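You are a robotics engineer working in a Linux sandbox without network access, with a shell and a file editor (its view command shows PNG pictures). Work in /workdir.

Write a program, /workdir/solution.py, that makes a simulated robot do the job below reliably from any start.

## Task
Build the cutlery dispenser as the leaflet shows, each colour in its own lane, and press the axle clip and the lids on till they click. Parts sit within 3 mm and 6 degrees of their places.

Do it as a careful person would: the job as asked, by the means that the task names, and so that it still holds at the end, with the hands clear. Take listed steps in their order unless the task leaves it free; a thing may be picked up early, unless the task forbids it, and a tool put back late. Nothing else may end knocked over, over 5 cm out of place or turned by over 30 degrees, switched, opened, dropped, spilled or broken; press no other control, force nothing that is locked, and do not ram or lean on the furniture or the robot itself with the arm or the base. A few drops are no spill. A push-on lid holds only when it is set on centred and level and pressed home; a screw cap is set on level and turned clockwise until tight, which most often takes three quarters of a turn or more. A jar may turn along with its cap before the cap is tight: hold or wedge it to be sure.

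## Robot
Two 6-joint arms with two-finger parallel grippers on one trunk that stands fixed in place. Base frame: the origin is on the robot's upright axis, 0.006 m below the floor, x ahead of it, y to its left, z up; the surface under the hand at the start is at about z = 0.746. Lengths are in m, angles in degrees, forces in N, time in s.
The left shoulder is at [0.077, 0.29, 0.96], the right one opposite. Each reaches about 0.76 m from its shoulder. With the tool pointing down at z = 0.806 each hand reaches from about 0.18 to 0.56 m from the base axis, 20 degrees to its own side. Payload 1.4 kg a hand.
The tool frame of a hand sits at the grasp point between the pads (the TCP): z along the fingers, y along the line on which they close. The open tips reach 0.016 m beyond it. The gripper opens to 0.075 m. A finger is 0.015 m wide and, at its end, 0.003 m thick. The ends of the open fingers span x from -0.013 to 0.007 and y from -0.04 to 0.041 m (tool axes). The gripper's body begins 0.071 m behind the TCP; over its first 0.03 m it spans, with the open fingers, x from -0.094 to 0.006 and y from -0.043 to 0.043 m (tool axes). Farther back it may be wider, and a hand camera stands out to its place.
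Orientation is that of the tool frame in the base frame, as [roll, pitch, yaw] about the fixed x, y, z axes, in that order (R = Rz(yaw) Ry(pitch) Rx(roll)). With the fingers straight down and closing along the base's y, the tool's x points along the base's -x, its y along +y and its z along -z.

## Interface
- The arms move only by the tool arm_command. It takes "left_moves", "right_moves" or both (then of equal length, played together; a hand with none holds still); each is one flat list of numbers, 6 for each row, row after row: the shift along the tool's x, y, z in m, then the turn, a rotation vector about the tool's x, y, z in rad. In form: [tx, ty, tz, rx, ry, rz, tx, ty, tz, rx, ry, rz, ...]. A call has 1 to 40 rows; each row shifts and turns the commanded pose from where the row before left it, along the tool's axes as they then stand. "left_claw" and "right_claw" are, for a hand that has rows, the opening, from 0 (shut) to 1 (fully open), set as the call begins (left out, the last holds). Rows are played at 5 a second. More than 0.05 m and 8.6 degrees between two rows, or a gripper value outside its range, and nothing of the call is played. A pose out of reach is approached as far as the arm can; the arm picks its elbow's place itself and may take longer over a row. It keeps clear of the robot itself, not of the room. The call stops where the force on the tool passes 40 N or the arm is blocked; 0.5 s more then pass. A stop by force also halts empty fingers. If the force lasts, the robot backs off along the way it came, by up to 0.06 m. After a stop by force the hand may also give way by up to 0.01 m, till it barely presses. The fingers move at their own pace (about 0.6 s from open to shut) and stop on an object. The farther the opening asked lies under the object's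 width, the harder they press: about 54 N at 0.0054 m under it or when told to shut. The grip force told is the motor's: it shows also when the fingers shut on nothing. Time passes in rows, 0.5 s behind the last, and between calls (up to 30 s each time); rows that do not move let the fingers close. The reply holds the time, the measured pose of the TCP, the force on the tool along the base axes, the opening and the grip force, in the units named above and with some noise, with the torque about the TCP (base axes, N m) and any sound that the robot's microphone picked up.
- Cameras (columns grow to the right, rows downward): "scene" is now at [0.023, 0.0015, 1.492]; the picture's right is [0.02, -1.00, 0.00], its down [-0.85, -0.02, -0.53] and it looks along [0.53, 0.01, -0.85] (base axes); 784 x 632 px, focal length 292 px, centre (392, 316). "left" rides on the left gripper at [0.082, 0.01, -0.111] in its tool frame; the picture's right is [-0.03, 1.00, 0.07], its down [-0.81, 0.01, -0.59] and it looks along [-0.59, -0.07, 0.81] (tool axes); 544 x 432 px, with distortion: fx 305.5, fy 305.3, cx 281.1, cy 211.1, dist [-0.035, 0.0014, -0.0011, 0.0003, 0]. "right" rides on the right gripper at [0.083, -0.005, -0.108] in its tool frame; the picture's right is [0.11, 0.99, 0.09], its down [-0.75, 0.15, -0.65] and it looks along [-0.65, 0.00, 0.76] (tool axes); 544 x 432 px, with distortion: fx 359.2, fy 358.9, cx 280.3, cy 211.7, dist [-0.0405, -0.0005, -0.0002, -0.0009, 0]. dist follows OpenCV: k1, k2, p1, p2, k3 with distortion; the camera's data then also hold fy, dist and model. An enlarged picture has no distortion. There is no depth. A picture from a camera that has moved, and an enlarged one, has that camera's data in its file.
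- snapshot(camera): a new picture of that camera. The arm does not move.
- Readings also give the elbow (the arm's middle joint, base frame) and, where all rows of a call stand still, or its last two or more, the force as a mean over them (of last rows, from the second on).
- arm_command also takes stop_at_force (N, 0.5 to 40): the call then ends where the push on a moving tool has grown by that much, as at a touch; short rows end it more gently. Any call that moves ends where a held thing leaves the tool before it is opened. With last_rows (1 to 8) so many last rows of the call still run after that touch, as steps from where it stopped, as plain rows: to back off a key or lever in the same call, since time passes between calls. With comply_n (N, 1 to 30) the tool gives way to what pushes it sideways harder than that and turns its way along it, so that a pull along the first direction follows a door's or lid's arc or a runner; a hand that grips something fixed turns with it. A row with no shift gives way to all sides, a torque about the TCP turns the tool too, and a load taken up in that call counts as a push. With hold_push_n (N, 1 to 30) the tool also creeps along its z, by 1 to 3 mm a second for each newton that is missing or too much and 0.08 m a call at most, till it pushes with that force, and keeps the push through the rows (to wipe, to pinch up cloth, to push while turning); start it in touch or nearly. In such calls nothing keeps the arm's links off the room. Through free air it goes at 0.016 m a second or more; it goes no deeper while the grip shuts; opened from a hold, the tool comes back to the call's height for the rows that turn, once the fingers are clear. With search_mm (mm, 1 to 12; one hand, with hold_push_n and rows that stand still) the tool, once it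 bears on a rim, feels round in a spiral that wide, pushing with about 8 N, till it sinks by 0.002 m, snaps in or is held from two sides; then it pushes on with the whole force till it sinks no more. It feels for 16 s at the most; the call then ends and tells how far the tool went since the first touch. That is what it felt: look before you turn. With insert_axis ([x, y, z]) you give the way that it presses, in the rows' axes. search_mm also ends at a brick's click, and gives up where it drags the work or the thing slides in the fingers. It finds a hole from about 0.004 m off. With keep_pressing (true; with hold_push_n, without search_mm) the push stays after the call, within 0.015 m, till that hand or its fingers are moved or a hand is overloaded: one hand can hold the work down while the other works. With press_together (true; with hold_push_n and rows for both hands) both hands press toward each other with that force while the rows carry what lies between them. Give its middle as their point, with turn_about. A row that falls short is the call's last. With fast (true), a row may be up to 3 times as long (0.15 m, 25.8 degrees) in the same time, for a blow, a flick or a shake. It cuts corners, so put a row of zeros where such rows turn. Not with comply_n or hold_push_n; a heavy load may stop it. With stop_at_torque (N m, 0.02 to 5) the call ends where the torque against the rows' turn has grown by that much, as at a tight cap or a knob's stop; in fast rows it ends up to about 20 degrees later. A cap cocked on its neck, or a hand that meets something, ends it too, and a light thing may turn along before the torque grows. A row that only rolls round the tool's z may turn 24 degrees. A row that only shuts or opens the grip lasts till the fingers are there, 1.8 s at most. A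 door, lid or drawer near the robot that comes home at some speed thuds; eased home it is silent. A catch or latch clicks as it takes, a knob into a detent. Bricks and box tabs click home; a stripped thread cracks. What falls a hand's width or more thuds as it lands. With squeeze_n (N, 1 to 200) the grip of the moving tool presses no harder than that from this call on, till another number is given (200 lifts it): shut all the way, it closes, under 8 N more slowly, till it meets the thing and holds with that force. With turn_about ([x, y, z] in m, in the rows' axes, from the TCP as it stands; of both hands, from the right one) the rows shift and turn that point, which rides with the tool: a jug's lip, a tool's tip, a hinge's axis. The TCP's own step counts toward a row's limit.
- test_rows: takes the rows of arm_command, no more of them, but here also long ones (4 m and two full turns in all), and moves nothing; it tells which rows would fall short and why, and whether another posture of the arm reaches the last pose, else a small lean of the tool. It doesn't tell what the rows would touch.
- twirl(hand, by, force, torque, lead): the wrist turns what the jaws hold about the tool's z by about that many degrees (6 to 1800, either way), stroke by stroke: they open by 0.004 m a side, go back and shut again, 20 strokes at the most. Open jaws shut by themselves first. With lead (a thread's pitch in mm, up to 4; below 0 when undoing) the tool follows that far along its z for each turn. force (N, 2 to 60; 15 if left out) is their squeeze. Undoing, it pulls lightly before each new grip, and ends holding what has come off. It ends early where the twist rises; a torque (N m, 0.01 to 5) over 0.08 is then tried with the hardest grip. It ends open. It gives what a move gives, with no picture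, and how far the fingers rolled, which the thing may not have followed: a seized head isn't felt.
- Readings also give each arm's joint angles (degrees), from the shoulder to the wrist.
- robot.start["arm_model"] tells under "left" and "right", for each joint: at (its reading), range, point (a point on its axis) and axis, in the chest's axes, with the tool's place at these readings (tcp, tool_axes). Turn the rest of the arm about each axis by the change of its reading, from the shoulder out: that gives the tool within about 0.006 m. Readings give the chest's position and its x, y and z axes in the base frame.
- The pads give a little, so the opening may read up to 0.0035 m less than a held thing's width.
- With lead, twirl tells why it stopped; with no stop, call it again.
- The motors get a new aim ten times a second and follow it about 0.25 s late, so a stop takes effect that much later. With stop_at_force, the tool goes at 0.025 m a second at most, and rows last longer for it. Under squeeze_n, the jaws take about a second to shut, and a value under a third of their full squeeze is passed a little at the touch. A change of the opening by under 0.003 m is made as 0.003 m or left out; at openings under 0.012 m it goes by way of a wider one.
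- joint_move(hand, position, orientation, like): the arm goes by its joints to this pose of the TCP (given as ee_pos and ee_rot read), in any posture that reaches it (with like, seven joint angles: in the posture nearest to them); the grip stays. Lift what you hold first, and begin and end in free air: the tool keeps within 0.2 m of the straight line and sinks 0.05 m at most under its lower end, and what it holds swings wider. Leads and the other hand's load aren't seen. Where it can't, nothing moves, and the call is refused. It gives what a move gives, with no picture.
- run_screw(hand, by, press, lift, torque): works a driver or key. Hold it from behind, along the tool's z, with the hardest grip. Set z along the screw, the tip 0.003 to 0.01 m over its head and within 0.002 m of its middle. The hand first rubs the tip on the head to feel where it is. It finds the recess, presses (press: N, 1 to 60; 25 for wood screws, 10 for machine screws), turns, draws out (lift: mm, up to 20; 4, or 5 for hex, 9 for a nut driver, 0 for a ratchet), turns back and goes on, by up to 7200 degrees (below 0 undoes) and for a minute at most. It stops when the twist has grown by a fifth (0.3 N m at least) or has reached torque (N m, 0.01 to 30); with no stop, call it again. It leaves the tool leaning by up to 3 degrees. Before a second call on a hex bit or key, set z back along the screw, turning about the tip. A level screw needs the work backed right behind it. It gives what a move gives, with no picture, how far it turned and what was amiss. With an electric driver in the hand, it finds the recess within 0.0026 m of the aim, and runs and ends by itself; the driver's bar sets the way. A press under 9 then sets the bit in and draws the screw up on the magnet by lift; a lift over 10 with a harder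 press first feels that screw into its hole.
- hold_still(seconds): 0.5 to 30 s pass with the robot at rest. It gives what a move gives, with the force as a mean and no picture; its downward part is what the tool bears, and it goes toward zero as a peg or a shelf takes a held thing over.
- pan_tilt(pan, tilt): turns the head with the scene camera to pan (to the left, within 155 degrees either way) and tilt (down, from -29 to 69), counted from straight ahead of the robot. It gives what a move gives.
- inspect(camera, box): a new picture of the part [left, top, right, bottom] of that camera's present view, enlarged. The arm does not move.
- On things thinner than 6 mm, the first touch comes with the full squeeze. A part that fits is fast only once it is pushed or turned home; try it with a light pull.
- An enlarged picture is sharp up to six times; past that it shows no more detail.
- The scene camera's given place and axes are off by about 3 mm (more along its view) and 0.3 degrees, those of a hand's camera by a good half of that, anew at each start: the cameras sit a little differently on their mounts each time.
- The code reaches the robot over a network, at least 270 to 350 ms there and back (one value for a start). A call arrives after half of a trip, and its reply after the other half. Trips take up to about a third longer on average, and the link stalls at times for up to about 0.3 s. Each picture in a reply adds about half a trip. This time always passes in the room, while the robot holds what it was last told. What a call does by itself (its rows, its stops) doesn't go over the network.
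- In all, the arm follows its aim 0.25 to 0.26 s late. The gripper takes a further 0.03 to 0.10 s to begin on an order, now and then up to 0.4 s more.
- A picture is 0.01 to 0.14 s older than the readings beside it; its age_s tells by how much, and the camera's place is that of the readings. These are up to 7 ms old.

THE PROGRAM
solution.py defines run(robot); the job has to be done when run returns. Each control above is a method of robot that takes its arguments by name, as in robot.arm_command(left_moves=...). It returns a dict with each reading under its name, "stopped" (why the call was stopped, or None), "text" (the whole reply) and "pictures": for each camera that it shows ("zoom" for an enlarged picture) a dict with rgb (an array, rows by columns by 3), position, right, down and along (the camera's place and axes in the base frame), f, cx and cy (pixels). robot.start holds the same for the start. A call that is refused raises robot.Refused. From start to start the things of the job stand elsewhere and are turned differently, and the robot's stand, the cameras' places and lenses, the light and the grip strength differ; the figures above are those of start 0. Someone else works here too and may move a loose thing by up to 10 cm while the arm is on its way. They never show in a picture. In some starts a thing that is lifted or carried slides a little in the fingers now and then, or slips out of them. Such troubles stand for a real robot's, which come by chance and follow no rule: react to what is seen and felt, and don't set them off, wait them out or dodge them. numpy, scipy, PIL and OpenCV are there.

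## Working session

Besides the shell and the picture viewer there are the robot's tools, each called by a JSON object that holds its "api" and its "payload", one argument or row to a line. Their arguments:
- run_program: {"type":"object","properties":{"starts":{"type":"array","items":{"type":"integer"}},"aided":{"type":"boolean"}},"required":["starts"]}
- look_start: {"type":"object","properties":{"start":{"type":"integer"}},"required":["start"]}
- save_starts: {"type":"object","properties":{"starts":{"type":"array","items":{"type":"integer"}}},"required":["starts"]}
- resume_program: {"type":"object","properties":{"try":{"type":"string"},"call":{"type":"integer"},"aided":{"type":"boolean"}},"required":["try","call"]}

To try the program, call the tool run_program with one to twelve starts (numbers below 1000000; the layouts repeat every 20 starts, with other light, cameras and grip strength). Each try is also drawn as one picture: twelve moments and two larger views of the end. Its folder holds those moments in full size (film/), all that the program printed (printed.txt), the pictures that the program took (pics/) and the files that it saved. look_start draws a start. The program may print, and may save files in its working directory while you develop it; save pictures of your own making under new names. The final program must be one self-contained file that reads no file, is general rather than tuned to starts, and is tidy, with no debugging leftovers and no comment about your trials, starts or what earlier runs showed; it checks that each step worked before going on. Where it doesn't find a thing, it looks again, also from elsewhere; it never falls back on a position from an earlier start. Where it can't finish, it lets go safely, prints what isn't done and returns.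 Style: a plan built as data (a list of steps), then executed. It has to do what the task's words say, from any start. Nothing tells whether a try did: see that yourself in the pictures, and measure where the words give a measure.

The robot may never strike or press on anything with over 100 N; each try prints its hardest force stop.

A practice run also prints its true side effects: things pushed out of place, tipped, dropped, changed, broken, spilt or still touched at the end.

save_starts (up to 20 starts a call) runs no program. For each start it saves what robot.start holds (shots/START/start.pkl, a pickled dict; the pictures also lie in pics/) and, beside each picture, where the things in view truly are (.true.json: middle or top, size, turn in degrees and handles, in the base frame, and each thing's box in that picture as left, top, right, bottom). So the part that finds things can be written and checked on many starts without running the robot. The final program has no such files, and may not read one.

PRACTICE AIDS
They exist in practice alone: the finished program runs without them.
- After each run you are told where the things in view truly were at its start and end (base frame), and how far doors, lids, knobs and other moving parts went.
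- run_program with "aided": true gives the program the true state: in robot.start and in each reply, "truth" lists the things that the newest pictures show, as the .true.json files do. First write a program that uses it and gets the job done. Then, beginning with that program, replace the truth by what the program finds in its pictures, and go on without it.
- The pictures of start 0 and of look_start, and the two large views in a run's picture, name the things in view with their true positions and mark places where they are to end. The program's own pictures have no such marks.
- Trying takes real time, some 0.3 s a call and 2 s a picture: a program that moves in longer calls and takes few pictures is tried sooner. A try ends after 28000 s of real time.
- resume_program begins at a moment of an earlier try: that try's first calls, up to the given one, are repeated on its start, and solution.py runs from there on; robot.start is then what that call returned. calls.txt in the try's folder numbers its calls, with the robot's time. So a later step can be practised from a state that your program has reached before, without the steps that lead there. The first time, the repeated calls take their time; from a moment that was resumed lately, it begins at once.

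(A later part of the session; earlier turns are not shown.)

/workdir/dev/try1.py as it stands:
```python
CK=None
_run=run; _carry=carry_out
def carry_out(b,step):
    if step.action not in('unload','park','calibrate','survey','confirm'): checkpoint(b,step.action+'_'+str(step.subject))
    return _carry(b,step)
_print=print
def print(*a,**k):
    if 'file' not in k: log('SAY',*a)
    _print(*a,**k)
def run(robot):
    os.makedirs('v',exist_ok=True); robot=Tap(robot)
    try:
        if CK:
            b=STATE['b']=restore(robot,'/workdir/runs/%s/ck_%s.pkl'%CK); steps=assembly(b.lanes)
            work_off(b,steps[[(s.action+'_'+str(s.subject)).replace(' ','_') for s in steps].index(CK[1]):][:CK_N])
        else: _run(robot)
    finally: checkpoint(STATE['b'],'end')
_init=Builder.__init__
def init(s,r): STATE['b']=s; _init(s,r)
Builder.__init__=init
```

```bash
cd /workdir && cat src/d_world.py src/g_eyes.py
```

```text
# ---------------------------------------------------------------- what is known of the scene

def spreads(millimetres, degrees):
    return np.r_[np.broadcast_to(millimetres, 3) * MM, np.broadcast_to(degrees, 3) * DEG]


class Filter:
    """Named values, each a vector or a frame, with one covariance over all of them."""

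    def __init__(self):
        self.value, self.slot = {}, {}
        self.covariance = np.zeros((0, 0))

    def reset(self, key, value, sigmas):
        if key not in self.slot:
            self.slot[key] = len(self.covariance) + np.arange(len(sigmas))
            self.covariance = np.pad(self.covariance, (0, len(sigmas)))
        self.value[key] = value
        self.covariance[self.slot[key]] = self.covariance[:, self.slot[key]] = 0
        self.loosen(key, sigmas)

    def loosen(self, key, sigmas):
        """Adds doubt: one standard deviation for each entry, or a matrix of such columns."""
        root = np.diag(sigmas) if np.ndim(sigmas) == 1 else sigmas
        self.covariance[np.ix_(self.slot[key], self.slot[key])] += root @ root.T

    def redefine(self, key, value, jacobian):
        """Makes a value a function of the present ones."""
        self.value[key] = value
        self.covariance[self.slot[key]] = jacobian @ self.covariance
        self.covariance[:, self.slot[key]] = self.covariance @ jacobian.T

    def picker(self, key):
        rows = np.zeros((len(self.slot[key]), len(self.covariance)))
        rows[np.arange(len(rows)), self.slot[key]] = 1
        return rows

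    def stepped(self, values, step):
        return {key: nudged(value, step[self.slot[key]]) if value.ndim == 2 else value + step[self.slot[key]]
                for key, value in values.items()}

    def observe(self, jacobian, surprise, sigmas):
        shared = jacobian @ self.covariance
        gain = np.linalg.solve(shared @ jacobian.T + np.diag(np.square(sigmas)), shared).T
        self.value = self.stepped(self.value, gain @ surprise)
        self.covariance = self.covariance - gain @ shared


class World(Filter):
    """The frames of hands, cameras and parts. A part's frame is kept relative to what carries it."""

    DRIFT = np.array([0.13, 0.13, 0.18, 0.2, 0.16, 0.14]) * DEG
    BACKLASH = np.array([0.15, 0, 0, 0, 0.06, 0.05]) * DEG
    SAG = np.array([0, 0.5, 0.5, 2, 4, 0]) * DEG
    GOOD_MATCH, SURE_MATCH = 0.5, 0.7

    def __init__(self, start):
        super().__init__()
        self.rng = np.random.default_rng(0)
        self.parent = {"table": None, "scene camera": None}
        self.chain, self.angles, self.opening, self.mount, self.backlash = {}, {}, {}, {}, {}
        self.first_places = {}
        self.reset("scale", np.ones(1), [0.05])
        self.reset("table", shift(z=0.742), spreads((0, 0, 8), (0.15, 0.15, 0)))
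        for side in SIDES:
            self._add_arm(side, start)

    def _add_arm(self, side, start):
        chain = self.chain[side] = Chain(start["arm_model"][side], start["chest position"])
        self.angles[side] = np.radians(start[f"{side}_joint angles"])[JOINTS]
        self.backlash[side] = np.zeros(6)
        self.reset((side, "offsets"), np.zeros(6), np.array([0.6, 0.6, 0.6, 3.5, 1.8, 3]) * DEG)
        self.reset((side, "drift"), np.zeros(6), self.DRIFT)
        self.reset((side, "sag"), self.SAG, self.SAG)
        self.reset((side, "base"), shift(*chain.points[0]), np.zeros(6))
        # The readings are about right at the fingertips, however far the wrist's angles are off.
        at_tips = np.linalg.solve(twists(shift(*chain.home_tool[:3, 3])), chain.screws(chain.HOME))
        at_tips[3:] = at_tips[:, :3] = 0
        self.redefine((side, "base"), self.value[side, "base"], -at_tips @ self.picker((side, "offsets")))
        self.loosen((side, "base"), spreads((4, 6, 3), (0.25, 0.3, 0)))
        self.read_arm(side, start)
        self.mount[side] = inverse(chain.tool(self.angles[side])) @ camera_frame(start["pictures"][side])
        self.parent[f"{side} camera"] = side
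        self.reset(f"{side} camera", self.mount[side], spreads((1.7, 1.7, 3), 0.2))

    # ---- readings

    def read_arm(self, side, reply):
        rotation = Rotation.from_euler("xyz", reply[f"{side}_ee_rot"], degrees=True).as_matrix()
        self.opening[side] = reply[f"{side}_gripper_width"]
        self._read_tool(side, pose(rotation, reply[f"{side}_ee_pos"]), np.radians(reply[f"{side}_joint angles"])[JOINTS])

    def read_view(self, view):
        if view.camera in SIDES:
            self._read_tool(view.camera, view.given @ inverse(self.mount[view.camera]), self.angles[view.camera])
        elif "scene camera" not in self.value:
            self.reset("scene camera", view.given, spreads((3, 3, 5), 0.3))

    def _read_tool(self, side, frame, angles):
        chain, key = self.chain[side], (side, "drift")
        tool = chain.tool(angles)
        weights = 1 / spreads(0.1, 0.05)
        rates = np.linalg.solve(twists(tool), chain.screws(angles)) * weights[:, None]
        angles = angles + np.linalg.solve(rates.T @ rates + np.eye(6) / (0.3 * DEG) ** 2,
                                          rates.T @ (weights * step_between(tool, frame)))
        travel, self.angles[side] = angles - self.angles[side], angles
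        self.backlash[side] = np.clip(self.backlash[side] - 0.7 * travel, -self.BACKLASH, self.BACKLASH)
        moved = np.maximum(np.abs(travel) - 0.08 * DEG, 0)
        memory = np.exp(-moved.sum() / (60 * DEG) - np.minimum(moved, self.BACKLASH) / (1.5 * DEG))
        self.redefine(key, memory * self.value[key], memory[:, None] * self.picker(key))
        self.loosen(key, self.DRIFT * np.sqrt(1 - memory ** 2))

    # ---- frames

    @property
    def scale(self):
        return self.value["scale"][0]

    @property
    def parts(self):
        return [name for name in self.parent if isinstance(name, Part) and self.knows(name)]

    @property
    def laid_out(self):
        return {part: self.frame("table") @ place for part, place in self.first_places.items()}

    def knows(self, name):
        return not isinstance(name, Part) or (name in self.parent and self.knows(self.parent[name]))

    def sized(self, frame):
        """A frame whose position is in the kit's nominal millimetres, in metres."""
        return pose(frame[:3, :3], frame[:3, 3] * self.scale * MM)

    def levers(self, side, angles):
        """The lever on which the hand's weight works at each joint."""
        chain = self.chain[side]
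        screws = chain.screws(angles)
        return -(screws[:3].T + np.cross(screws[3:].T, carry(chain.tool(angles), [-0.04, 0, -0.09])))[:, 2]

    def joint_errors(self, side, angles):
        return (self.value[side, "offsets"] + self.value[side, "drift"] + self.backlash[side]
                + self.value[side, "sag"] * self.levers(side, angles))

    def footing(self, side):
        return self.value[side, "base"] @ shift(*-self.chain[side].points[0])

    def posture(self, side, tools):
        """The readings at which the tool truly is at a frame, or at each of some frames close together."""
        true = self.chain[side].solve(inverse(self.footing(side)) @ tools)
        return true - self.joint_errors(side, np.nan_to_num(true.reshape(-1, 6)[-1]) - self.value[side, "offsets"])

    def links(self, side, angles):
        errors = self.joint_errors(side, np.reshape(angles, (-1, 6))[-1])
        return self.footing(side) @ self.chain[side].links(angles + errors)

    def tool_at(self, side, angles):
        return self.links(side, angles)[..., -1, :, :] @ self.chain[side].home_tool

    def frame(self, name):
        if name in SIDES:
            return self.tool_at(name, self.angles[name])
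        if isinstance(name, tuple):
            side, sign = name
            return self.frame(side) @ shift(y=sign * self.opening[side] / 2)
        return np.eye(4) if name is None else self.frame(self.parent[name]) @ self.value[name]

    def jacobian(self, name):
        """How a frame moves in the base frame with each of the filter's entries."""
        if name is None:
            return np.zeros((6, len(self.covariance)))
        if isinstance(name, tuple):
            return self.jacobian(name[0])
        if name not in SIDES:
            return self.jacobian(self.parent[name]) + twists(self.frame(name)) @ self.picker(name)
        angles = self.angles[name]
        by_joint = twists(self.footing(name)) @ self.chain[name].screws(angles + self.joint_errors(name, angles))
        joints = (self.picker((name, "offsets")) + self.picker((name, "drift"))
                  + self.levers(name, angles)[:, None] * self.picker((name, "sag")))
        return by_joint @ joints + twists(self.value[name, "base"]) @ self.picker((name, "base"))

    def doubt(self, name, relative_to, point=(0, 0, 0)):
        """The standard deviations of a point's place and of the turn, along the other frame's axes."""
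        axes = pose(self.frame(relative_to)[:3, :3], carry(self.frame(name), point))
        rates = np.linalg.solve(twists(axes), self.jacobian(name) - self.jacobian(relative_to))
        return np.sqrt(np.abs(np.diag(rates @ self.covariance @ rates.T)))

    def place(self, part, frame, sigmas):
        self.parent[part] = "table"
        self.reset(part, inverse(self.frame("table")) @ frame, np.zeros(6))
        self.unsettle(part, sigmas)

    def unsettle(self, part, sigmas, axes=None):
        """Adds doubt along and about some axes; if none are given, upright ones through the part's middle."""
        frame = self.frame(part)
        axes = shift(*carry(frame, part.shape.middle * self.scale)) if axes is None else axes
        self.loosen(part, np.linalg.solve(twists(frame), twists(axes)) * sigmas)

    def attach(self, part, carrier):
        frame = self.frame(part)
        self.redefine(part, inverse(self.frame(carrier)) @ frame,
                      np.linalg.solve(twists(frame), self.jacobian(part) - self.jacobian(carrier)))
        self.parent[part] = carrier

    def reframe(self, part, change):
        """Moves a part's frame, as to another one in which it looks the same."""
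        self.redefine(part, self.value[part] @ change, twists(inverse(change)) @ self.picker(part))

    def forget(self, part):
        self.parent.pop(part, None)

    def held(self, side):
        return next((part for part in self.parts if self.parent[part] == side), None)

    # ---- solids

    def enlarged(self, frames):
        return frames * [self.scale, self.scale, self.scale, 1]

    def hand_solids(self, side, tool, opening):
        solids = {(side, sign): (shape, tool @ shift(y=sign * opening / 2)) for sign, shape in FINGERS.items()}
        return {**solids, (side, "palm"): (PALM, tool), f"{side} camera": (CAMERA_CASE, tool @ self.mount[side])}

    def arm_solids(self, side, angles=None, opening=None):
        """The arm's shapes by name, each with its frame in one posture or its frames in many."""
        chain = self.chain[side]
        links = self.links(side, self.angles[side] if angles is None else angles)
        solids = self.hand_solids(side, links[..., -1, :, :] @ chain.home_tool,
                                  self.opening[side] if opening is None else opening)
        for joint, shape in LIMBS.items():
            solids[side, "limb", joint] = shape, links[..., joint, :, :] @ shift(*chain.points[joint])
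        return solids

    def solids(self):
        parts = {part: (part.shape, self.enlarged(self.frame(part))) for part in self.parts}
        return {**parts, **self.arm_solids("left"), **self.arm_solids("right")}

    def is_borne(self, part):
        """Whether the part lies on the table, or else over the stand."""
        corners = carry(self.frame(part), part.shape.corners * self.scale)
        if corners[:, 2].min() < self.frame("table")[2, 3] + 0.03:
            return corners[:, 0].mean() < WORK_AREA[:, 0].max() - 0.07
        if not self.knows(STAND):
            return False
        x, y, _ = carry(inverse(self.frame(STAND)), corners.mean(0)) / self.scale / MM
        return FRONT - 15 < x < POCKET_BACK and abs(y) < SIDE

    def overlaps(self, part):
        inside = carry(self.frame(part), (part.shape.probes + part.shape.middle) / 2 * self.scale)
        return any(known.shape.distance(carry(inverse(self.frame(known)), inside) / self.scale).min() < -4 * MM
                   for known in self.parts if known not in (part, TRAY) and (part != STAND or self.parent[known] == "table"))

    # ---- pictures

    def hidden(self, camera, eye, points, solids):
        """For each point, whether one of the solids lies between it and a camera at that place."""
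        covered = np.zeros(len(points), bool)
        for name, (shape, frame) in solids.items():
            if name != f"{camera} camera" and len(points):
                margin = -0.4 if isinstance(name, Part) else 1.0 if shape in FINGERS.values() else 4.0
                shape, margin = (RAIL, 0) if name == (camera, "palm") else (shape, margin)
                back = np.linalg.inv(frame)
                covered |= shape.hides(carry(back, eye[:3, 3]), carry(back, points), margin * MM)
        return covered

    def outline(self, view, name, solids):
        eye = self.frame(f"{view.camera} camera")
        others = {key: solid for key, solid in solids.items() if key != name}
        hidden = functools.partial(self.hidden, view.camera, eye, solids=others)
        if isinstance(name, Part):
            return Outline(view, eye, name.shape, self.frame(name), self.scale, name.colour, hidden)
        return Outline(view, eye, FINGERS[name[1]], self.frame(name), 1.0, "plain", hidden)

    def _sightings(self, views, names):
        solids, sightings = self.solids(), []
        for view, name in itertools.product(views, names):
            outline = self.outline(view, name, solids)
            if len(outline) >= 12:
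                moves = self.jacobian(name) - self.jacobian(f"{view.camera} camera")
                sightings.append(Sighting(name, outline, np.vstack([moves, self.picker("scale") * isinstance(name, Part)])))
        return sightings

    def fit(self, views, names, keep=True):
        """Lays these things' models on some pictures. Returns, for each that shows, how well it matches."""
        before, size = self.value, len(self.covariance)
        sightings = self._sightings(views, names)
        if not sightings:
            return {}
        variances, axes = np.linalg.eigh(self.covariance)
        step = search(sightings, axes * np.sqrt(np.abs(variances)), self.rng)
        for widths in ((4, 3), (2.5, 1.5), (1, 0.5)):
            self.value, centre = self.stepped(before, step), step
            sightings = self._sightings(views, names)
            for seen in sightings:
                seen.outline.find_edges(int(4 + 2 * widths[0]))
            for width in widths:
                information, pull, votes = np.zeros((size, size)), np.zeros(size), {}
                for seen in sightings:
                    weight, drag, score = seen.outline.evidence(seen.rates @ (step - centre), width)
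                    votes[seen.name] = votes.get(seen.name, 0) + math.sqrt(len(seen.outline)) * np.array([score, 1])
                    if score > 0.35:
                        information += seen.rates.T @ weight @ seen.rates
                        pull += seen.rates.T @ drag
                narrowed = np.linalg.solve(np.eye(size) + self.covariance @ information, self.covariance)
                step = narrowed @ (pull + information @ centre)
        scores = {name: total / count for name, (total, count) in votes.items()}
        self.value = before
        if keep and scores and max(scores.values()) > self.GOOD_MATCH:
            self.value, self.covariance = self.stepped(before, step), (narrowed + narrowed.T) / 2
        return scores

    def credit(self, view, part):
        """How well a part that has been placed on trial matches a picture, and how much of it shows."""
        to_camera = inverse(self.frame(f"{view.camera} camera")) @ self.frame(part)
        share = view.shows(view.project(carry(to_camera, part.shape.probes * self.scale))).mean()
        if part == AXLE:
            head = carry(to_camera, AXLE_HEAD * self.scale)
            share *= 0.5 + 0.5 * read_at(dark_spots(view, head[2]), view.project(head[None])).item()
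        return share * self.fit([view], [part], keep=False).get(part, 0)

    def unclaimed_tint(self, view, part):
        """The part's colour in the picture, less what other known parts account for."""
        tint = view.tint(part.colour).copy()
        if part == TRAY:
            tint *= view.hsv[2] > 0.6 * np.percentile(view.hsv[2], 90)
        to_camera = inverse(self.frame(f"{view.camera} camera"))
        for known in self.parts:
            if known != part and known.colour == part.colour and known != STAND:
                corners = view.project(carry(to_camera @ self.frame(known), known.shape.corners * self.scale))
                hull = cv2.convexHull(np.rint(corners).astype(np.int32))
                cv2.polylines(cv2.fillConvexPoly(tint, hull, 0), [hull], True, 0, 3)
        return tint

    def spot(self, view, part, lying, sigmas):
        """Seeks a part all over the table. Returns the likely frames, each with how well it matches."""
        finds, eye = [], self.frame(f"{view.camera} camera")
        for frame in scan(view, eye, part, lying, self.scale, self.unclaimed_tint(view, part), self.rng):
            self.place(part, frame, sigmas)
            if self.is_borne(part) and not self.overlaps(part):
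                finds.append((self.credit(view, part), frame))
        self.forget(part)
        return finds


FOUND = spreads((3, 3, 0.8), (0.4, 0.4, 3))
FALLEN = spreads(5, 4)
NUDGED = spreads((6, 6, 0.3), (0.2, 0.2, 4))
ENDWISE = spreads((0, 6, 0), 0)
SLID = spreads((5, 0.4, 5), (0.5, 8, 0.5))


# ---------------------------------------------------------------- looking

class Eyes:
    """Takes pictures and brings what they show into the world."""

    def __init__(self, robot, world):
        self.robot, self.world = robot, world
        self.whole = {camera: View(camera, picture) for camera, picture in robot.start["pictures"].items()}

    def view(self, camera, points=None):
        """A new picture, enlarged to the neighbourhood of these points if there are any."""
        picture, whole = None, self.whole[camera]
        if points is not None:
            local = carry(inverse(self.world.frame(f"{camera} camera")), points)
            pixels, border = whole.project(local), 0.018 * whole.focal / np.maximum(local[:, 2:], 0.05)
            low, high = np.maximum((pixels - border).min(0), 0), np.minimum((pixels + border).max(0), whole.size)
            share = max(((high - low) / whole.size).max(), 1 / 6)
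            if share < 0.8:
                corner = np.clip((low + high - share * whole.size) / 2, 0, (1 - share) * whole.size)
                part = np.r_[corner, corner + share * whole.size].tolist()
                picture = self.robot.inspect(camera=camera, box=part)["pictures"]["zoom"]
        view = View(camera, picture or self.robot.snapshot(camera=camera)["pictures"][camera])
        self.world.read_view(view)
        return view

    def corners(self, part):
        return carry(self.world.frame(part), part.shape.bounds * self.world.scale)

    def match(self, views, part):
        """How well the part's model fits the pictures, or None if it is out of sight."""
        return self.world.fit(views, [part]).get(part)

    def rematch(self, views, part, sigmas, axes=None):
        """Matches a part that has most likely stayed where it was, but may have moved by that much."""
        world = self.world
        before = world.value, world.covariance.copy()
        stayed = self.match(views, part)
        if stayed is None:
            return None
        after, (world.value, world.covariance) = (world.value, world.covariance), before
        world.unsettle(part, sigmas, axes)
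        if world.parent[part] in SIDES:
            world.loosen((world.parent[part], "drift"), 3 * world.DRIFT)
        moved = self.match(views, part) or 0
        if moved > max(stayed + 0.07, world.GOOD_MATCH):
            return moved
        world.value, world.covariance = after
        return stayed

    def rematch_held(self, views, part):
        """Matches a part that may have slid in the fingers or, if it fits badly, have swung round in them."""
        world, side = self.world, self.world.parent[part]
        score = self.rematch(views, part, SLID, world.frame(side))
        own = [view for view in views if view.camera == side]
        if score is None or score > 0.63 or world.fit(own, [part], keep=False).get(part, 0) > 0.72:
            return
        before = world.value, world.covariance
        best, pads = (max(score + 0.1, 0.68), *before), inverse(world.value[part]) @ shift(z=0.008)
        for angle in range(20, 360, 20):
            world.value, world.covariance = before[0].copy(), before[1].copy()
            world.reframe(part, pads @ spin(y=angle) @ inverse(pads))
            world.unsettle(part, SLID, world.frame(side))
            best = max(best, (self.match(views, part) or 0, world.value, world.covariance), key=lambda fit: fit[0])
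        world.value, world.covariance = best[1:]
        if world.value is before[0] and score < 0.47:
            raise Setback(f"the {part} is not in the hand as it was")

    def overview(self):
        """Overlapping pictures of the whole work area."""
        return [self.view("scene", box((0.28, 0.75), (y - 0.27, y + 0.27), (0.74, 0.8))) for y in (0.33, 0, -0.33)]

    def best_find(self, part, views, lyings, sigmas):
        """Seeks a part that lies in one of some ways, and checks the best finds in close-ups."""
        world, checked = self.world, []
        finds = [find for view in views for lying in lyings for find in world.spot(view, part, lying, sigmas)]
        finds.sort(key=lambda find: -find[0])
        for score, frame in finds[:6]:
            fresh = all(gap(frame, known)[0] > 0.008 or frame[2, :3] @ known[2, :3] < 0.99 for _, known, _, _ in checked)
            if score > max(0.4, finds[0][0] - 0.12) and fresh:
                world.place(part, frame, sigmas)
                view = self.view("scene", self.corners(part)) if views[0].camera == "scene" else views[0]
                checked.append((world.credit(view, part), frame, sigmas, view))
        world.forget(part)
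        return max(checked, key=lambda find: find[0], default=(0, None, None, None))

    def locate(self, part, views):
        """Seeks a part as it was laid out and then, unless that is convincing, as it may have fallen."""
        world, size = self.world, self.world.scale * MM
        table = world.frame("table")[2, 3]
        find = self.best_find(part, views, [shift(z=table + LAID_OUT[part.kind] * size)], FOUND)
        for ground in (5, TOP, DECK + MAGAZINE_HEIGHT)[:3 if part in LIDS else 2]:
            if find[0] < world.SURE_MATCH:
                lyings = [shift(z=table + ground * size - carry(face, part.shape.corners * world.scale)[:, 2].min()) @ face
                          for face in FACES[part.kind]]
                fallen = self.best_find(part, views, lyings, FALLEN)
                find = fallen if fallen[0] > find[0] + 0.06 else find
        score, frame, sigmas, view = find
        if score > world.GOOD_MATCH:
            world.place(part, frame, sigmas)
            self.match([view], part)

    def patch(self, view, points):
        """The pixels that lie between some points."""
        pixels = np.rint(view.project(carry(inverse(self.world.frame(f"{view.camera} camera")), points))).astype(np.int32)
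        return cv2.fillConvexPoly(np.zeros(view.rgb.shape[:2], np.uint8), cv2.convexHull(pixels), 1) > 0

    def views_of(self, part):
        """New pictures from the cameras that should see a part."""
        world, solids = self.world, self.world.solids()
        return [self.view(camera, None if camera in SIDES else self.corners(part)) for camera, whole in self.whole.items()
                if len(world.outline(whole, part, solids)) > (8 if camera in SIDES else 3)]

    def lanes(self):
        """Each colour's lane, read from the labels on the stand."""
        world = self.world
        labels = [carry(world.frame(STAND), lane_label(lane) * world.scale * MM) for lane in LANES]
        view = self.view("scene", np.vstack(labels))
        votes = {(colour, lane): view.tint(colour)[self.patch(view, label)].mean()
                 for colour in COLOURS for lane, label in zip(LANES, labels)}
        orders = [dict(zip(order, LANES)) for order in itertools.permutations(COLOURS)]
        return max(orders, key=lambda order: sum(votes[pair] for pair in order.items()))
```

```bash
cd /workdir && cat src/c_vision.py; cat mk.sh; grep -n 'doubt' dev/try1.py | head; awk 'length>120' src/*.py | wc -l; awk 'length>130' src/*.py | wc -l; python3 -m pyflakes --version; python3 -m vulture --version
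```

```text
# ---------------------------------------------------------------- pictures

HUES = {"green": (135, 38, 0.30), "orange": (27, 17, 0.55), "blue": (213, 24, 0.45), "red": (359, 18, 0.45)}
DIRECTIONS = 8
WORK_AREA = box((0.24, 0.8), (-0.64, 0.64), (0.73, 0.86))


def ramp(values, low, high):
    return np.clip((values - low) / (high - low), 0, 1)


def camera_frame(picture):
    return from_axes([picture["right"], picture["down"], picture["along"]], picture["position"])


class View:
    """A picture without distortion, with the maps of colour and edges that are made from it."""

    def __init__(self, camera, picture):
        self.camera = camera
        self.given = camera_frame(picture)
        self.focal = float(picture["f"])
        self.centre = np.array([picture["cx"], picture["cy"]], float) - 0.5
        self.rgb = np.ascontiguousarray(picture["rgb"], np.uint8)
        if picture.get("dist") is not None:
            lens = np.array([[self.focal, 0, self.centre[0]], [0, picture["fy"], self.centre[1]], [0, 0, 1]])
            plain = lens.copy()
            plain[1, 1] = self.focal
            self.rgb = cv2.undistort(self.rgb, lens, np.array(picture["dist"], float), None, plain)
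        self.size = np.array(self.rgb.shape[1::-1])
        smooth = cv2.GaussianBlur(self.rgb.astype(np.float32), (0, 0), 0.8)
        self.tone = np.sqrt(smooth + 4)
        self.hsv = cv2.split(cv2.cvtColor(smooth, cv2.COLOR_RGB2HSV))
        self._tints = {}

    def project(self, points):
        """Pixels of points that are given in the camera's axes."""
        return self.focal * points[..., :2] / np.maximum(points[..., 2:], 1e-3) + self.centre

    def rays(self, pixels):
        pixels = np.asarray(pixels, float)
        return np.concatenate([(pixels - self.centre) / self.focal, np.ones(pixels.shape[:-1] + (1,))], -1)

    def shows(self, pixels, border=4):
        return ((pixels > border) & (pixels < self.size - 1 - border)).all(-1)

    def tint(self, colour):
        """How well each pixel has that colour, from 0 to 1; "plain" is none of the strong colours."""
        if colour not in self._tints:
            hue, saturation, value = self.hsv
            if colour == "plain":
                match = 1 - ramp(saturation, 0.45, 0.65) * ramp(value * saturation, 25, 45)
            else:
                middle, width, least = HUES[colour]
                off = np.abs(hue - middle)
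                match = (ramp(np.minimum(off, 360 - off), width + 6, width - 4)
                         * ramp(saturation, least - 0.08, least + 0.08) * ramp(value * saturation, 6, 16))
            self._tints[colour] = match.astype(np.float32)
        return self._tints[colour]

    def edges(self):
        """The edge pixels and the way that each of them faces."""
        dx, dy = (cv2.Sobel(self.tone, cv2.CV_32F, *order, scale=25) for order in ((1, 0), (0, 1)))
        on_edge = cv2.Canny(dx.astype(np.int16), dy.astype(np.int16), 18, 36, L2gradient=True) > 0
        sine, cosine = (cv2.blur(term.sum(2), (3, 3))[on_edge] for term in (2 * dx * dy, dx * dx - dy * dy))
        return np.argwhere(on_edge)[:, ::-1], np.arctan2(sine, cosine) / 2

    def reaches(self):
        """For each of some directions, how far each pixel is from an edge that faces that way."""
        pixels, facing = self.edges
        blanks = np.ones((DIRECTIONS, *self.rgb.shape[:2]), np.uint8)
        for index, blank in enumerate(blanks):
            like = np.abs((facing / math.pi * DIRECTIONS - index + DIRECTIONS / 2) % DIRECTIONS - DIRECTIONS / 2) < 0.9
            blank[pixels[like, 1], pixels[like, 0]] = 0
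        return np.array([cv2.distanceTransform(blank, cv2.DIST_L2, 3).astype(np.float16) for blank in blanks])


def read_at(image, pixels):
    grid = pixels.reshape(len(pixels), -1, 2).astype(np.float32)
    values = cv2.remap(image, grid, None, cv2.INTER_LINEAR, borderMode=cv2.BORDER_REPLICATE)
    return values.reshape(pixels.shape[:-1] + image.shape[2:])


class Outline:
    """The edge points of one shape that a view should show, and how they move with the shape."""

    def __init__(self, view, eye, shape, frame, scale, colour, hidden, pitch=5.0):
        self.view, self.colour = view, colour
        to_camera = inverse(eye) @ frame
        local = carry(to_camera, shape.points * scale)
        pixels = view.project(local)
        run = view.project(local + shape.tangents @ to_camera[:3, :3].T * shape.spacing * scale) - pixels
        length = np.linalg.norm(run, axis=1)
        own_eye = carry(inverse(frame), eye[:3, 3]) / scale
        facing = np.einsum("nkj,nj->nk", shape.normals, unit(own_eye - shape.points))
        rim = facing[:, 0] * facing[:, 1] < 0
        # A face that is seen at a grazing angle mirrors the room, so its far edge does not show.
        plain = np.where(shape.smooth, rim, (facing.max(1) > 0.16) | ~facing.any(1))
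        chosen = np.flatnonzero((local[:, 2] > 0.03) & view.shows(pixels) & (shape.rank < length / pitch) & plain)
        chosen = chosen[~shape.hides(own_eye, shape.points[chosen], -0.05 * MM)]
        chosen = chosen[~hidden(carry(frame, shape.points[chosen] * scale))]
        self.chosen, self.edge = chosen, shape.edge[chosen]
        self.pixels, self.along = pixels[chosen], unit(run[chosen])
        self.across = self.along[:, ::-1] * [1, -1]
        local = local[chosen]
        self.pixel_size = local[:, 2] / view.focal
        axes = eye[:3, :3].T
        by_shift = (axes[:2] - (local[:, :2] / local[:, 2:])[:, :, None] * axes[2]) / self.pixel_size[:, None, None]
        points = self.points = carry(eye, local)
        by_scale = by_shift @ (points - frame[:3, 3])[:, :, None]
        self.motion = np.concatenate([by_shift, np.cross(points[:, None], by_shift), by_scale], axis=2)
        outward = np.einsum("nij,nj->ni", by_shift, shape.normals[chosen].sum(1) @ frame[:3, :3].T)
        self.across[(outward * self.across).sum(1) < 0] *= -1
        self.rim = rim[chosen]
        self.bar = shape.shaft[chosen] * scale / self.pixel_size
        self.slope = np.einsum("ni,nij->nj", self.across, self.motion)
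        self.offsets = self.strengths = None
        # Short edges and those of a rare direction, like the ends of a rod, count for more.
        directions = self.across.T @ self.across / max(len(chosen), 1) + 0.05 * np.eye(2)
        self.worth = np.sqrt((self.across @ np.linalg.inv(directions) * self.across).sum(1) * shape.emphasis[chosen])

    def __len__(self):
        return len(self.chosen)

    def find_edges(self, reach):
        """Notes the likeliest edges of the picture on a line across each point."""
        steps = np.arange(-reach - 3, reach + 4)
        line = self.pixels[:, None] + steps[:, None] * self.across[:, None]
        contrast = self._contrast(line, slice(None), (-2, 0, 2))
        if self.bar.any():
            contrast[self.bar > 0] = self._bar_contrast(line, self.bar > 0)
        before, here, after = contrast[:, 1:-3], contrast[:, 2:-2], contrast[:, 3:-1]
        strongest = cv2.dilate(contrast, np.ones((1, 7), np.uint8))[:, 2:-2]
        strength = ((here >= before) & (here > after)) * ramp(here, 0.12, 0.6) * ramp(here / (strongest + 1e-6), 0.2, 0.7)
        tint = read_at(self.view.tint(self.colour), line)
        inner, outer = tint[:, 1:-5], tint[:, 5:-1]
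        strength *= 0.05 + 0.95 * np.where(self.rim[:, None], np.maximum(inner, tint[:, :-6]), np.maximum(inner, outer))
        offsets = steps[3:-3] + 0.5 * (before - after) / np.minimum(before - 2 * here + after, -1e-6)
        best = np.argsort(-strength * (1 - 0.5 * np.abs(steps[3:-3]) / reach), axis=1)[:, :4]
        self.offsets = np.clip(np.take_along_axis(offsets, best, 1), -reach - 1, reach + 1)
        self.strengths = np.take_along_axis(strength, best, 1)

    def _contrast(self, line, which, sideways, inward=0.0):
        line = line[which] - np.reshape(inward, (-1, 1, 1)) * self.across[which, None]
        profile = np.mean([read_at(self.view.tone, line + k * self.along[which, None]) for k in sideways], axis=0)
        return np.linalg.norm(profile[:, 2:] - profile[:, :-2], axis=2)

    def _bar_contrast(self, line, which):
        """A shiny rod's outline is faint: it shows as a streaked band of known width on calm ground."""
        width = self.bar[which]

        def streaks(*depths):
            return np.mean([np.tanh(self._contrast(line, which, range(-6, 7, 3), depth) / 0.7) for depth in depths], axis=0)

        borders, inside = streaks(0, width), streaks(*np.outer(np.linspace(0.1, 0.9, 7), width))
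        return np.maximum(0.4 * borders + inside - 0.8 * streaks(-3.5, -2.5, width + 2.5, width + 3.5) - 0.3, 0)

    def blur(self):
        """How far, in pixels, a true edge may lie from the model's."""
        return np.hypot(0.7, 0.25 * MM / self.pixel_size)

    def match(self, expected, spread):
        """For each point: where its edge lies, and how sure it is that there is one."""
        width = np.hypot(self.blur(), spread)[:, None]
        votes = self.strengths * np.exp(-0.5 * ((self.offsets - np.reshape(expected, (-1, 1))) / width) ** 2)
        best = votes.argmax(1)[:, None]
        vote = np.take_along_axis(votes, best, 1)[:, 0]
        return np.take_along_axis(self.offsets, best, 1)[:, 0], vote / (vote + 0.12)

    def evidence(self, motion, spread):
        """What the edges tell of the shape's motion and growth: information, its pull, and the match."""
        offsets, sureness = self.match(self.slope @ motion, spread)
        weighted = self.slope.T * (0.3 * sureness / (self.blur() ** 2 + spread ** 2))
        information = weighted @ self.slope
        # However many points agree, model and lens leave some doubt about the whole.
        middle = self.points.mean(0)
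        floor = math.hypot(0.12 * MM, 0.25 * np.median(self.pixel_size))
        extent = np.linalg.norm(self.points - middle, axis=1).mean()
        root = np.diag([1.0] * 6 + [1.5 * floor / extent])
        root[:6, :6] = twists(shift(*middle)) * np.repeat([floor, floor / extent], 3)
        softening = np.linalg.inv(np.eye(7) + information @ root @ root.T)
        return softening @ information, softening @ weighted @ offsets, np.average(sureness, weights=self.worth)


@dataclass
class Sighting:
    """A thing's outline in one view, and how it moves and grows there with each of the filter's entries."""
    name: object
    outline: Outline
    rates: np.ndarray


def misfit(outlines):
    """Some of one view's outline points, and a function that tells how badly they fit when they are moved."""
    view = outlines[0].view
    worth = np.cumsum(np.concatenate([outline.worth for outline in outlines]))
    count = min(len(worth), 200)
    some = np.searchsorted(worth, (np.arange(count) + 0.5) / count * worth[-1])
    pixels = np.vstack([outline.pixels for outline in outlines])[some].astype(np.float32) + 0.5
    across = np.vstack([outline.across for outline in outlines])[some].astype(np.float32)
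    inset = 2 * across * np.concatenate([outline.rim for outline in outlines])[some, None]
    colours = sorted({outline.colour for outline in outlines})
    colour = np.concatenate([np.full(len(outline), colours.index(outline.colour)) for outline in outlines])[some]
    facing = np.rint(np.arctan2(across[:, 1], across[:, 0]) / math.pi * DIRECTIONS).astype(int) % DIRECTIONS
    tints, (width, height) = np.stack([view.tint(name) for name in colours]), view.size

    def look_up(maps, layer, at):
        column = np.clip(at[..., 0].astype(np.int32), 0, width - 1)
        row = np.clip(at[..., 1].astype(np.int32), 0, height - 1)
        return maps.ravel()[(layer * height + row) * width + column].astype(np.float32)

    def miss(moves, slack):
        at = pixels + moves.reshape(len(moves), -1, 2)
        return np.minimum(look_up(view.reaches, facing, at) / slack, 1) + 0.5 * (1 - look_up(tints, colour, at - inset))

    return some, miss


def search(sightings, root, rng):
    """The step, a mix of the root's columns, that lays the outlines on edges."""
    misses, motions = [], []
    for _, group in itertools.groupby(sightings, lambda sighting: sighting.outline.view):
        group = list(group)
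        some, miss = misfit([sighting.outline for sighting in group])
        motion = np.vstack([sighting.outline.motion @ (sighting.rates @ root) for sighting in group])
        misses.append(miss)
        motions.append(motion[some].reshape(2 * len(some), -1))
    motion = np.vstack(motions)
    variances, axes = np.linalg.eigh(2 * motion.T @ motion / len(motion))
    axes, sizes = axes.T[variances > 0.5], np.sqrt(variances[variances > 0.5])
    if not len(sizes):
        return np.zeros(len(root))
    motions = [(axes @ motion.T).astype(np.float32) for motion in motions]

    def cost(guesses, slack):
        each = [miss(guesses.astype(np.float32) @ motion, slack) for miss, motion in zip(misses, motions)]
        return np.hstack(each).mean(1) + 0.004 * (guesses ** 2).sum(1)

    count = int(np.clip(120 * sizes.max(), 300, 3000))
    guesses = np.vstack([np.zeros(len(sizes)), rng.normal(size=(count, len(sizes))) * rng.uniform(0.4, 1.4, (count, 1))])
    stride = max(0.3 * sizes.max(), 2.0)
    while True:
        best = guesses[np.argsort(cost(guesses, 2.5 + 1.5 * stride))[:30]]
        if stride < 0.6:
            return root @ (best[0] @ axes)
        noise = rng.normal(size=(450, len(sizes))) * np.minimum(stride / sizes, 0.6) * rng.uniform(0.2, 1, (450, 1))
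        guesses = np.vstack([best, np.repeat(best, 15, axis=0) + noise])
        stride *= 0.75


def at_height(view, eye, pixels, heights):
    """Where the rays through these pixels pass those heights."""
    rays = view.rays(pixels) @ eye[:3, :3].T
    return eye[:3, 3] + rays * ((heights - eye[2, 3]) / np.minimum(rays[:, 2], -1e-3))[:, None]


def in_work_area(points):
    return ((points > WORK_AREA.min(0)) & (points < WORK_AREA.max(0)))[:, :2].all(1)


def edge_guesses(view, eye, points, tangents, tint, count, rng):
    """Places (x, y, heading) that each lay one of a model's level edges on an edge of the picture."""
    pixels, facing = view.edges
    tinted = np.flatnonzero(tint[pixels[:, 1], pixels[:, 0]] > 0.5)
    seen = rng.choice(tinted, min(count, 15 * len(tinted)))
    own = rng.choice(np.flatnonzero(np.abs(tangents[:, 2]) < 0.3), len(seen))
    along = np.c_[-np.sin(facing[seen]), np.cos(facing[seen])] * rng.choice([-1, 1], (len(seen), 1))
    spots, ahead = (at_height(view, eye, at, points[own, 2]) for at in (pixels[seen], pixels[seen] + along))
    angles = np.arctan2(*(ahead - spots).T[1::-1]) - np.arctan2(*tangents[own].T[1::-1])
    origins = spots @ [1, 1j, 0] - np.exp(1j * angles) * (points[own] @ [1, 1j, 0])
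    return np.c_[origins.real, origins.imag, angles][in_work_area(spots)]


def dark_spots(view, distance):
    """How well each pixel is the middle of a dark grey spot like the axle's head at that distance, from 0 to 1."""
    width = 0.017 * view.focal / max(distance, 0.1)
    red, _, blue = cv2.split(2 * np.log(view.tone))
    grey = view.tint("plain") * ramp(blue - red - np.median(blue - red), -0.25, -0.1)
    dark = grey * ramp(view.hsv[2] / np.percentile(view.hsv[2], 90), 0.6, 0.4)
    near, around = (cv2.GaussianBlur(dark.astype(np.float32), (0, 0), share * width) for share in (0.2, 0.9))
    return ramp(near - around, 0.15, 0.7)


def head_guesses(view, eye, head, spots, count, rng):
    """Places (x, y, heading) that each lay the axle's head on a dark spot of the picture."""
    chances = spots.ravel().astype(float) ** 6 + 1e-9
    pixels = np.c_[np.unravel_index(rng.choice(spots.size, count, p=chances / chances.sum()), spots.shape)[::-1]]
    heads, angles = at_height(view, eye, pixels, head[2]), rng.uniform(-math.pi, math.pi, count)
    origins = heads @ [1, 1j, 0] - np.exp(1j * angles) * (head @ [1, 1j, 0])
    return np.c_[origins.real, origins.imag, angles][in_work_area(heads)]


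def scan(view, eye, part, lying, scale, tint, rng):
    """The likeliest few places (x, y, heading) of a part that lies as that frame does, moved about."""
    shape, turned = part.shape, 60 if part == STAND else 180
    lying = shift(*-carry(lying, shape.middle * scale)[:2]) @ lying
    above = carry(inverse(lying), lying[:3, 3] + [-0.4, 0, 1])
    open_edges = np.flatnonzero(shape.normals.any((1, 2)) & ~shape.hides(above, shape.points, -0.05 * MM)
                                & (~shape.smooth | ((shape.normals @ unit(above)).prod(1) < 0)))
    emphasis = np.cumsum(np.sqrt(shape.emphasis[open_edges]))
    some = open_edges[np.searchsorted(emphasis, (np.arange(70) + 0.5) / 70 * emphasis[-1])]
    upright = lying[:3, :3].T
    points = carry(lying, shape.points[some] * scale)
    ends = np.c_[np.vstack([points, points + shape.tangents[some] @ upright * MM]), np.ones(2 * len(some))]
    normals = shape.normals[some] @ upright
    reaches, near_tint = view.reaches, cv2.dilate(tint, np.ones((3, 3), np.uint8))
    middle_of_tint = cv2.erode(tint, np.ones((5, 5), np.uint8)) * (part.colour != "plain")
    pixel = (eye[2, 3] - lying[2, 3]) / view.focal
    head, spots = carry(lying, AXLE_HEAD * scale), part == AXLE and dark_spots(view, pixel * view.focal)

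    def cost(places, slack):
        if len(places) > 1000:
            return np.concatenate([cost(half, slack) for half in np.array_split(places, 2)])
        frames = np.tile(np.eye(4), (len(places), 1, 1))
        frames[:, :3, :3] = Rotation.from_rotvec(places[:, 2:] * UP).as_matrix()
        frames[:, :2, 3] = places[:, :2]
        local = ends.astype(np.float32) @ (inverse(eye) @ frames)[:, :3].transpose(0, 2, 1).astype(np.float32)
        pixels, ahead = np.split(view.project(local), 2, axis=1)
        run = ahead - pixels
        facing = np.rint(np.arctan2(-run[..., 0], run[..., 1]) / math.pi * DIRECTIONS).astype(int) % DIRECTIONS
        toward = np.einsum("gi,gij->gj", eye[:3, 3] - lying[2, 3] * UP - frames[:, :3, 3], frames[:, :3, :3])
        first, second = toward @ normals[:, 0].T > 0, toward @ normals[:, 1].T > 0
        column, row = np.clip(pixels + 0.5, 0, view.size - 1).astype(int).transpose(2, 0, 1)
        miss = (np.minimum(reaches[facing, row, column] / np.float32(slack), 1) + 1 - near_tint[row, column]
                + (first != second) * middle_of_tint[row, column])
        miss[~view.shows(pixels)] = 1.2
        if part == AXLE:
            miss -= 0.6 * read_at(spots, view.project((inverse(eye) @ frames)[:, None, :3] @ [*head, 1]))
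        return (miss * (first | second)).sum(1) / np.maximum((first | second).sum(1), 1)

    if part == AXLE:
        guesses = head_guesses(view, eye, head, spots, 40000, rng)
    else:
        guesses = edge_guesses(view, eye, points, shape.tangents[some] @ upright, near_tint, 60000, rng)
    guesses = guesses[np.cos(guesses[:, 2]) >= math.cos(turned * DEG)][:60000 if part.colour == "plain" else 5000]
    if len(guesses) < 50:
        return []
    units = np.array([pixel, pixel, 1.5 * pixel / shape.radius])
    places = guesses[np.argsort(cost(guesses, 9))[:200]]
    lengthwise = np.linalg.svd(points[:, :2] - points[:, :2].mean(0))[2][0] @ [1, 1j] * shape.radius
    for stride, kept in ((4, 200), (3, 150), (3, 100), (2.5, 100), (2, 70), (2, 70), (1.5, 50), (1, 50), (0.6, 50)):
        tries = places[:, None] + rng.normal(size=(len(places), 28, 3)) * units * stride * (np.arange(28) > 12)[:, None]
        # A long part fits almost as well when it is slid lengthwise or turned end for end.
        slides = np.exp(1j * places[:, 2:]) * lengthwise * rng.normal(0, 0.2, (len(places), 12))
        if part != AXLE:
            tries[:, :12] += np.stack([slides.real, slides.imag, np.resize([0, math.pi * (turned > 90)], slides.shape)], -1)
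        costs = cost(tries.reshape(-1, 3), 2 + 1.5 * stride).reshape(len(places), -1)
        places = tries[np.arange(len(places)), costs.argmin(1)][np.argsort(costs.min(1))[:kept]]
    distinct = []
    for place in places:
        if all(np.abs((place - known) / units).max() > 4 for known in distinct):
            distinct.append(place)
    return [shift(x, y) @ spin(z=angle / DEG) @ lying for x, y, angle in distinct[:6]]
#!/bin/sh
# mk.sh [devscript [RUN checkpoint]]
cd /workdir; if [ -n "$1" ]; then cat src/*.py dev/common.py dev/harness.py dev/$1.py > solution.py; else cat src/*.py > solution.py; fi
if [ -n "$2" ]; then echo "CK=('$2','$3'); CK_N=${4:-99}" >> solution.py; grep CHECKPOINT runs/$2/log.txt | tr ' ' _ | grep "$3"; fi; python3 -m py_compile solution.py
28
1
python3.13: No module named pyflakes
python3.13: No module named vulture
```

```bash
cd /workdir && cat > dev/unused.py <<'E'
import ast,glob,collections,re
src=''.join(open(f).read() for f in sorted(glob.glob('src/*.py')))
t=ast.parse(src)
loads=collections.Counter(); stores=collections.Counter()
for n in ast.walk(t):
    if isinstance(n,ast.Name): (loads if isinstance(n.ctx,ast.Load) else stores)[n.id]+=1
    if isinstance(n,ast.Attribute): (loads if isinstance(n.ctx,ast.Load) else stores)[n.attr]+=1
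    if isinstance(n,(ast.FunctionDef,ast.ClassDef)): stores[n.name]+=1
print('never read:',[k for k in stores if not loads[k] and not k.startswith('__')])
for f in ast.walk(t):
    if isinstance(f,ast.FunctionDef):
        l={n.id for n in ast.walk(f) if isinstance(n,ast.Name) and isinstance(n.ctx,ast.Load)}
        s={n.id for n in ast.walk(f) if isinstance(n,ast.Name) and isinstance(n.ctx,ast.Store)}|{a.arg for a in f.args.args}
        u=s-l-{'_'}
        if u: print(f.name,u)
E
python3 dev/unused.py; grep -n 'doubt' dev/*.py | head -5; grep -n 'chosen' dev/harness.py dev/try1.py dev/common.py | head; awk 'length>120{print FILENAME":"FNR": "length}' src/*.py | tr '\n' ' '; grep -h 'SAY' runs/03*/log.txt runs/04*/log.txt | sed -E 's/^ *[0-9]+ +SAY //; s/(green|orange|blue) //g' | cut -c1-90 | sort | uniq -c | sort -rn | head -40; ls runs/040_start100/pics | head -12
```

```text
never read: ['survey', 'calibrate', 'confirm', 'snap_on', 'press_on', '_']
hidden {'self'}
bear_down {'self'}
dev/harness.py:77:trace(Builder,'watch',lambda s,r,arm,p,*a,**k:log('watch',rel(p),'sd',(s.world.doubt(p,STAND)/U).round(1)))
src/b_models.py:53: 123 src/c_vision.py:138: 122 src/c_vision.py:157: 124 src/c_vision.py:244: 121 src/c_vision.py:350: 124 src/d_world.py:93: 121 src/d_world.py:252: 125 src/d_world.py:281: 124 src/e_arm.py:103: 128 src/e_arm.py:152: 121 src/f_planner.py:77: 128 src/f_planner.py:97: 125 src/f_planner.py:105: 124 src/f_planner.py:106: 121 src/f_planner.py:155: 124 src/f_planner.py:187: 121 src/f_planner.py:239: 123 src/f_planner.py:244: 124 src/g_eyes.py:80: 121 src/g_eyes.py:95: 123 src/g_eyes.py:106: 122 src/g_eyes.py:112: 122 src/h_builder.py:46: 126 src/h_builder.py:121: 121 src/h_builder.py:312: 124 src/h_builder.py:367: 121 src/h_builder.py:543: 121 src/h_builder.py:546: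 131      35 The dispenser is built.
      9 thread the axle: the fingers missed the axle
      6 put in the lever: the left arm is not where it was sent
      5 put in the magazine: the left arm is not where it was sent
      4 snap on the clip: the clip is not where it was
      3 thread the axle: the axle is not where it was
      3 thread the axle: the axle does not go in
      3 put in the lever: the lever is not where it was
      3 put in the lever: the lever does not go in
      3 Not done: thread the axle; snap on the clip; put in the magazine; put in the magazine; put
      2 thread the axle: the right arm is not where it was sent
      2 snap on the clip: the right arm is not where it was sent
      2 snap on the clip: the clip is not in its place
      2 snap on the clip: the clip does not go in
      2 snap on the clip: the clip did not click
      2 press on the lid: the lid did not click
      1 thread the axle: the stand is not where it was
      1 thread the axle: the axle is not in its place
      1 the right arm is not where it was sent
      1 snap on the clip: the right arm was stopped: stopped in row 5 (right hand): the arm was bl
      1 snap on the clip: the clip has not clicked
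      1 put in the tray: the left arm was stopped: out of reach
      1 put in the magazine: the magazine is not in the hand as it was
      1 put in the magazine: the magazine does not go in
      1 put in the magazine: the left arm does not reach
      1 put in the lever: the stand is not where it was
      1 put in the lever: the left arm was stopped: stopped in row 7 (left hand): the held thing l
      1 put in the lever: the left arm was stopped: stopped in row 5 (left hand): the held thing l
      1 put in the lever: no clear way for the right arm
      1 press on the lid: the right arm was stopped: stopped in row 5 (right hand): the held thing
      1 press on the lid: the right arm is not where it was sent
      1 press on the lid: the lid is not in its place
      1 press on the lid: the left arm does not reach
      1 Not done: put in the magazine; press on the lid; press on the lid; press on the lid; confi
000_left.json
000_left.png
000_right.json
000_right.png
000_scene.json
000_scene.png
004_scene.json
004_scene.png
005_zoom.json
005_zoom.png
006_zoom.json
006_zoom.png
```

```bash
cd /workdir && python3 - <<'E'
import glob,cv2,numpy as np
ims=[]
for d in sorted(glob.glob('runs/040*')):
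    fs=sorted(glob.glob(d+'/pics/*_left.png'))
    im=cv2.imread(fs[1]); ims.append(cv2.resize(im,(400,318)))
cv2.imwrite('tmp/m.jpg',np.vstack([np.hstack(ims[:4]),np.hstack(ims[4:])]))
E
```

```text
(no output)
```

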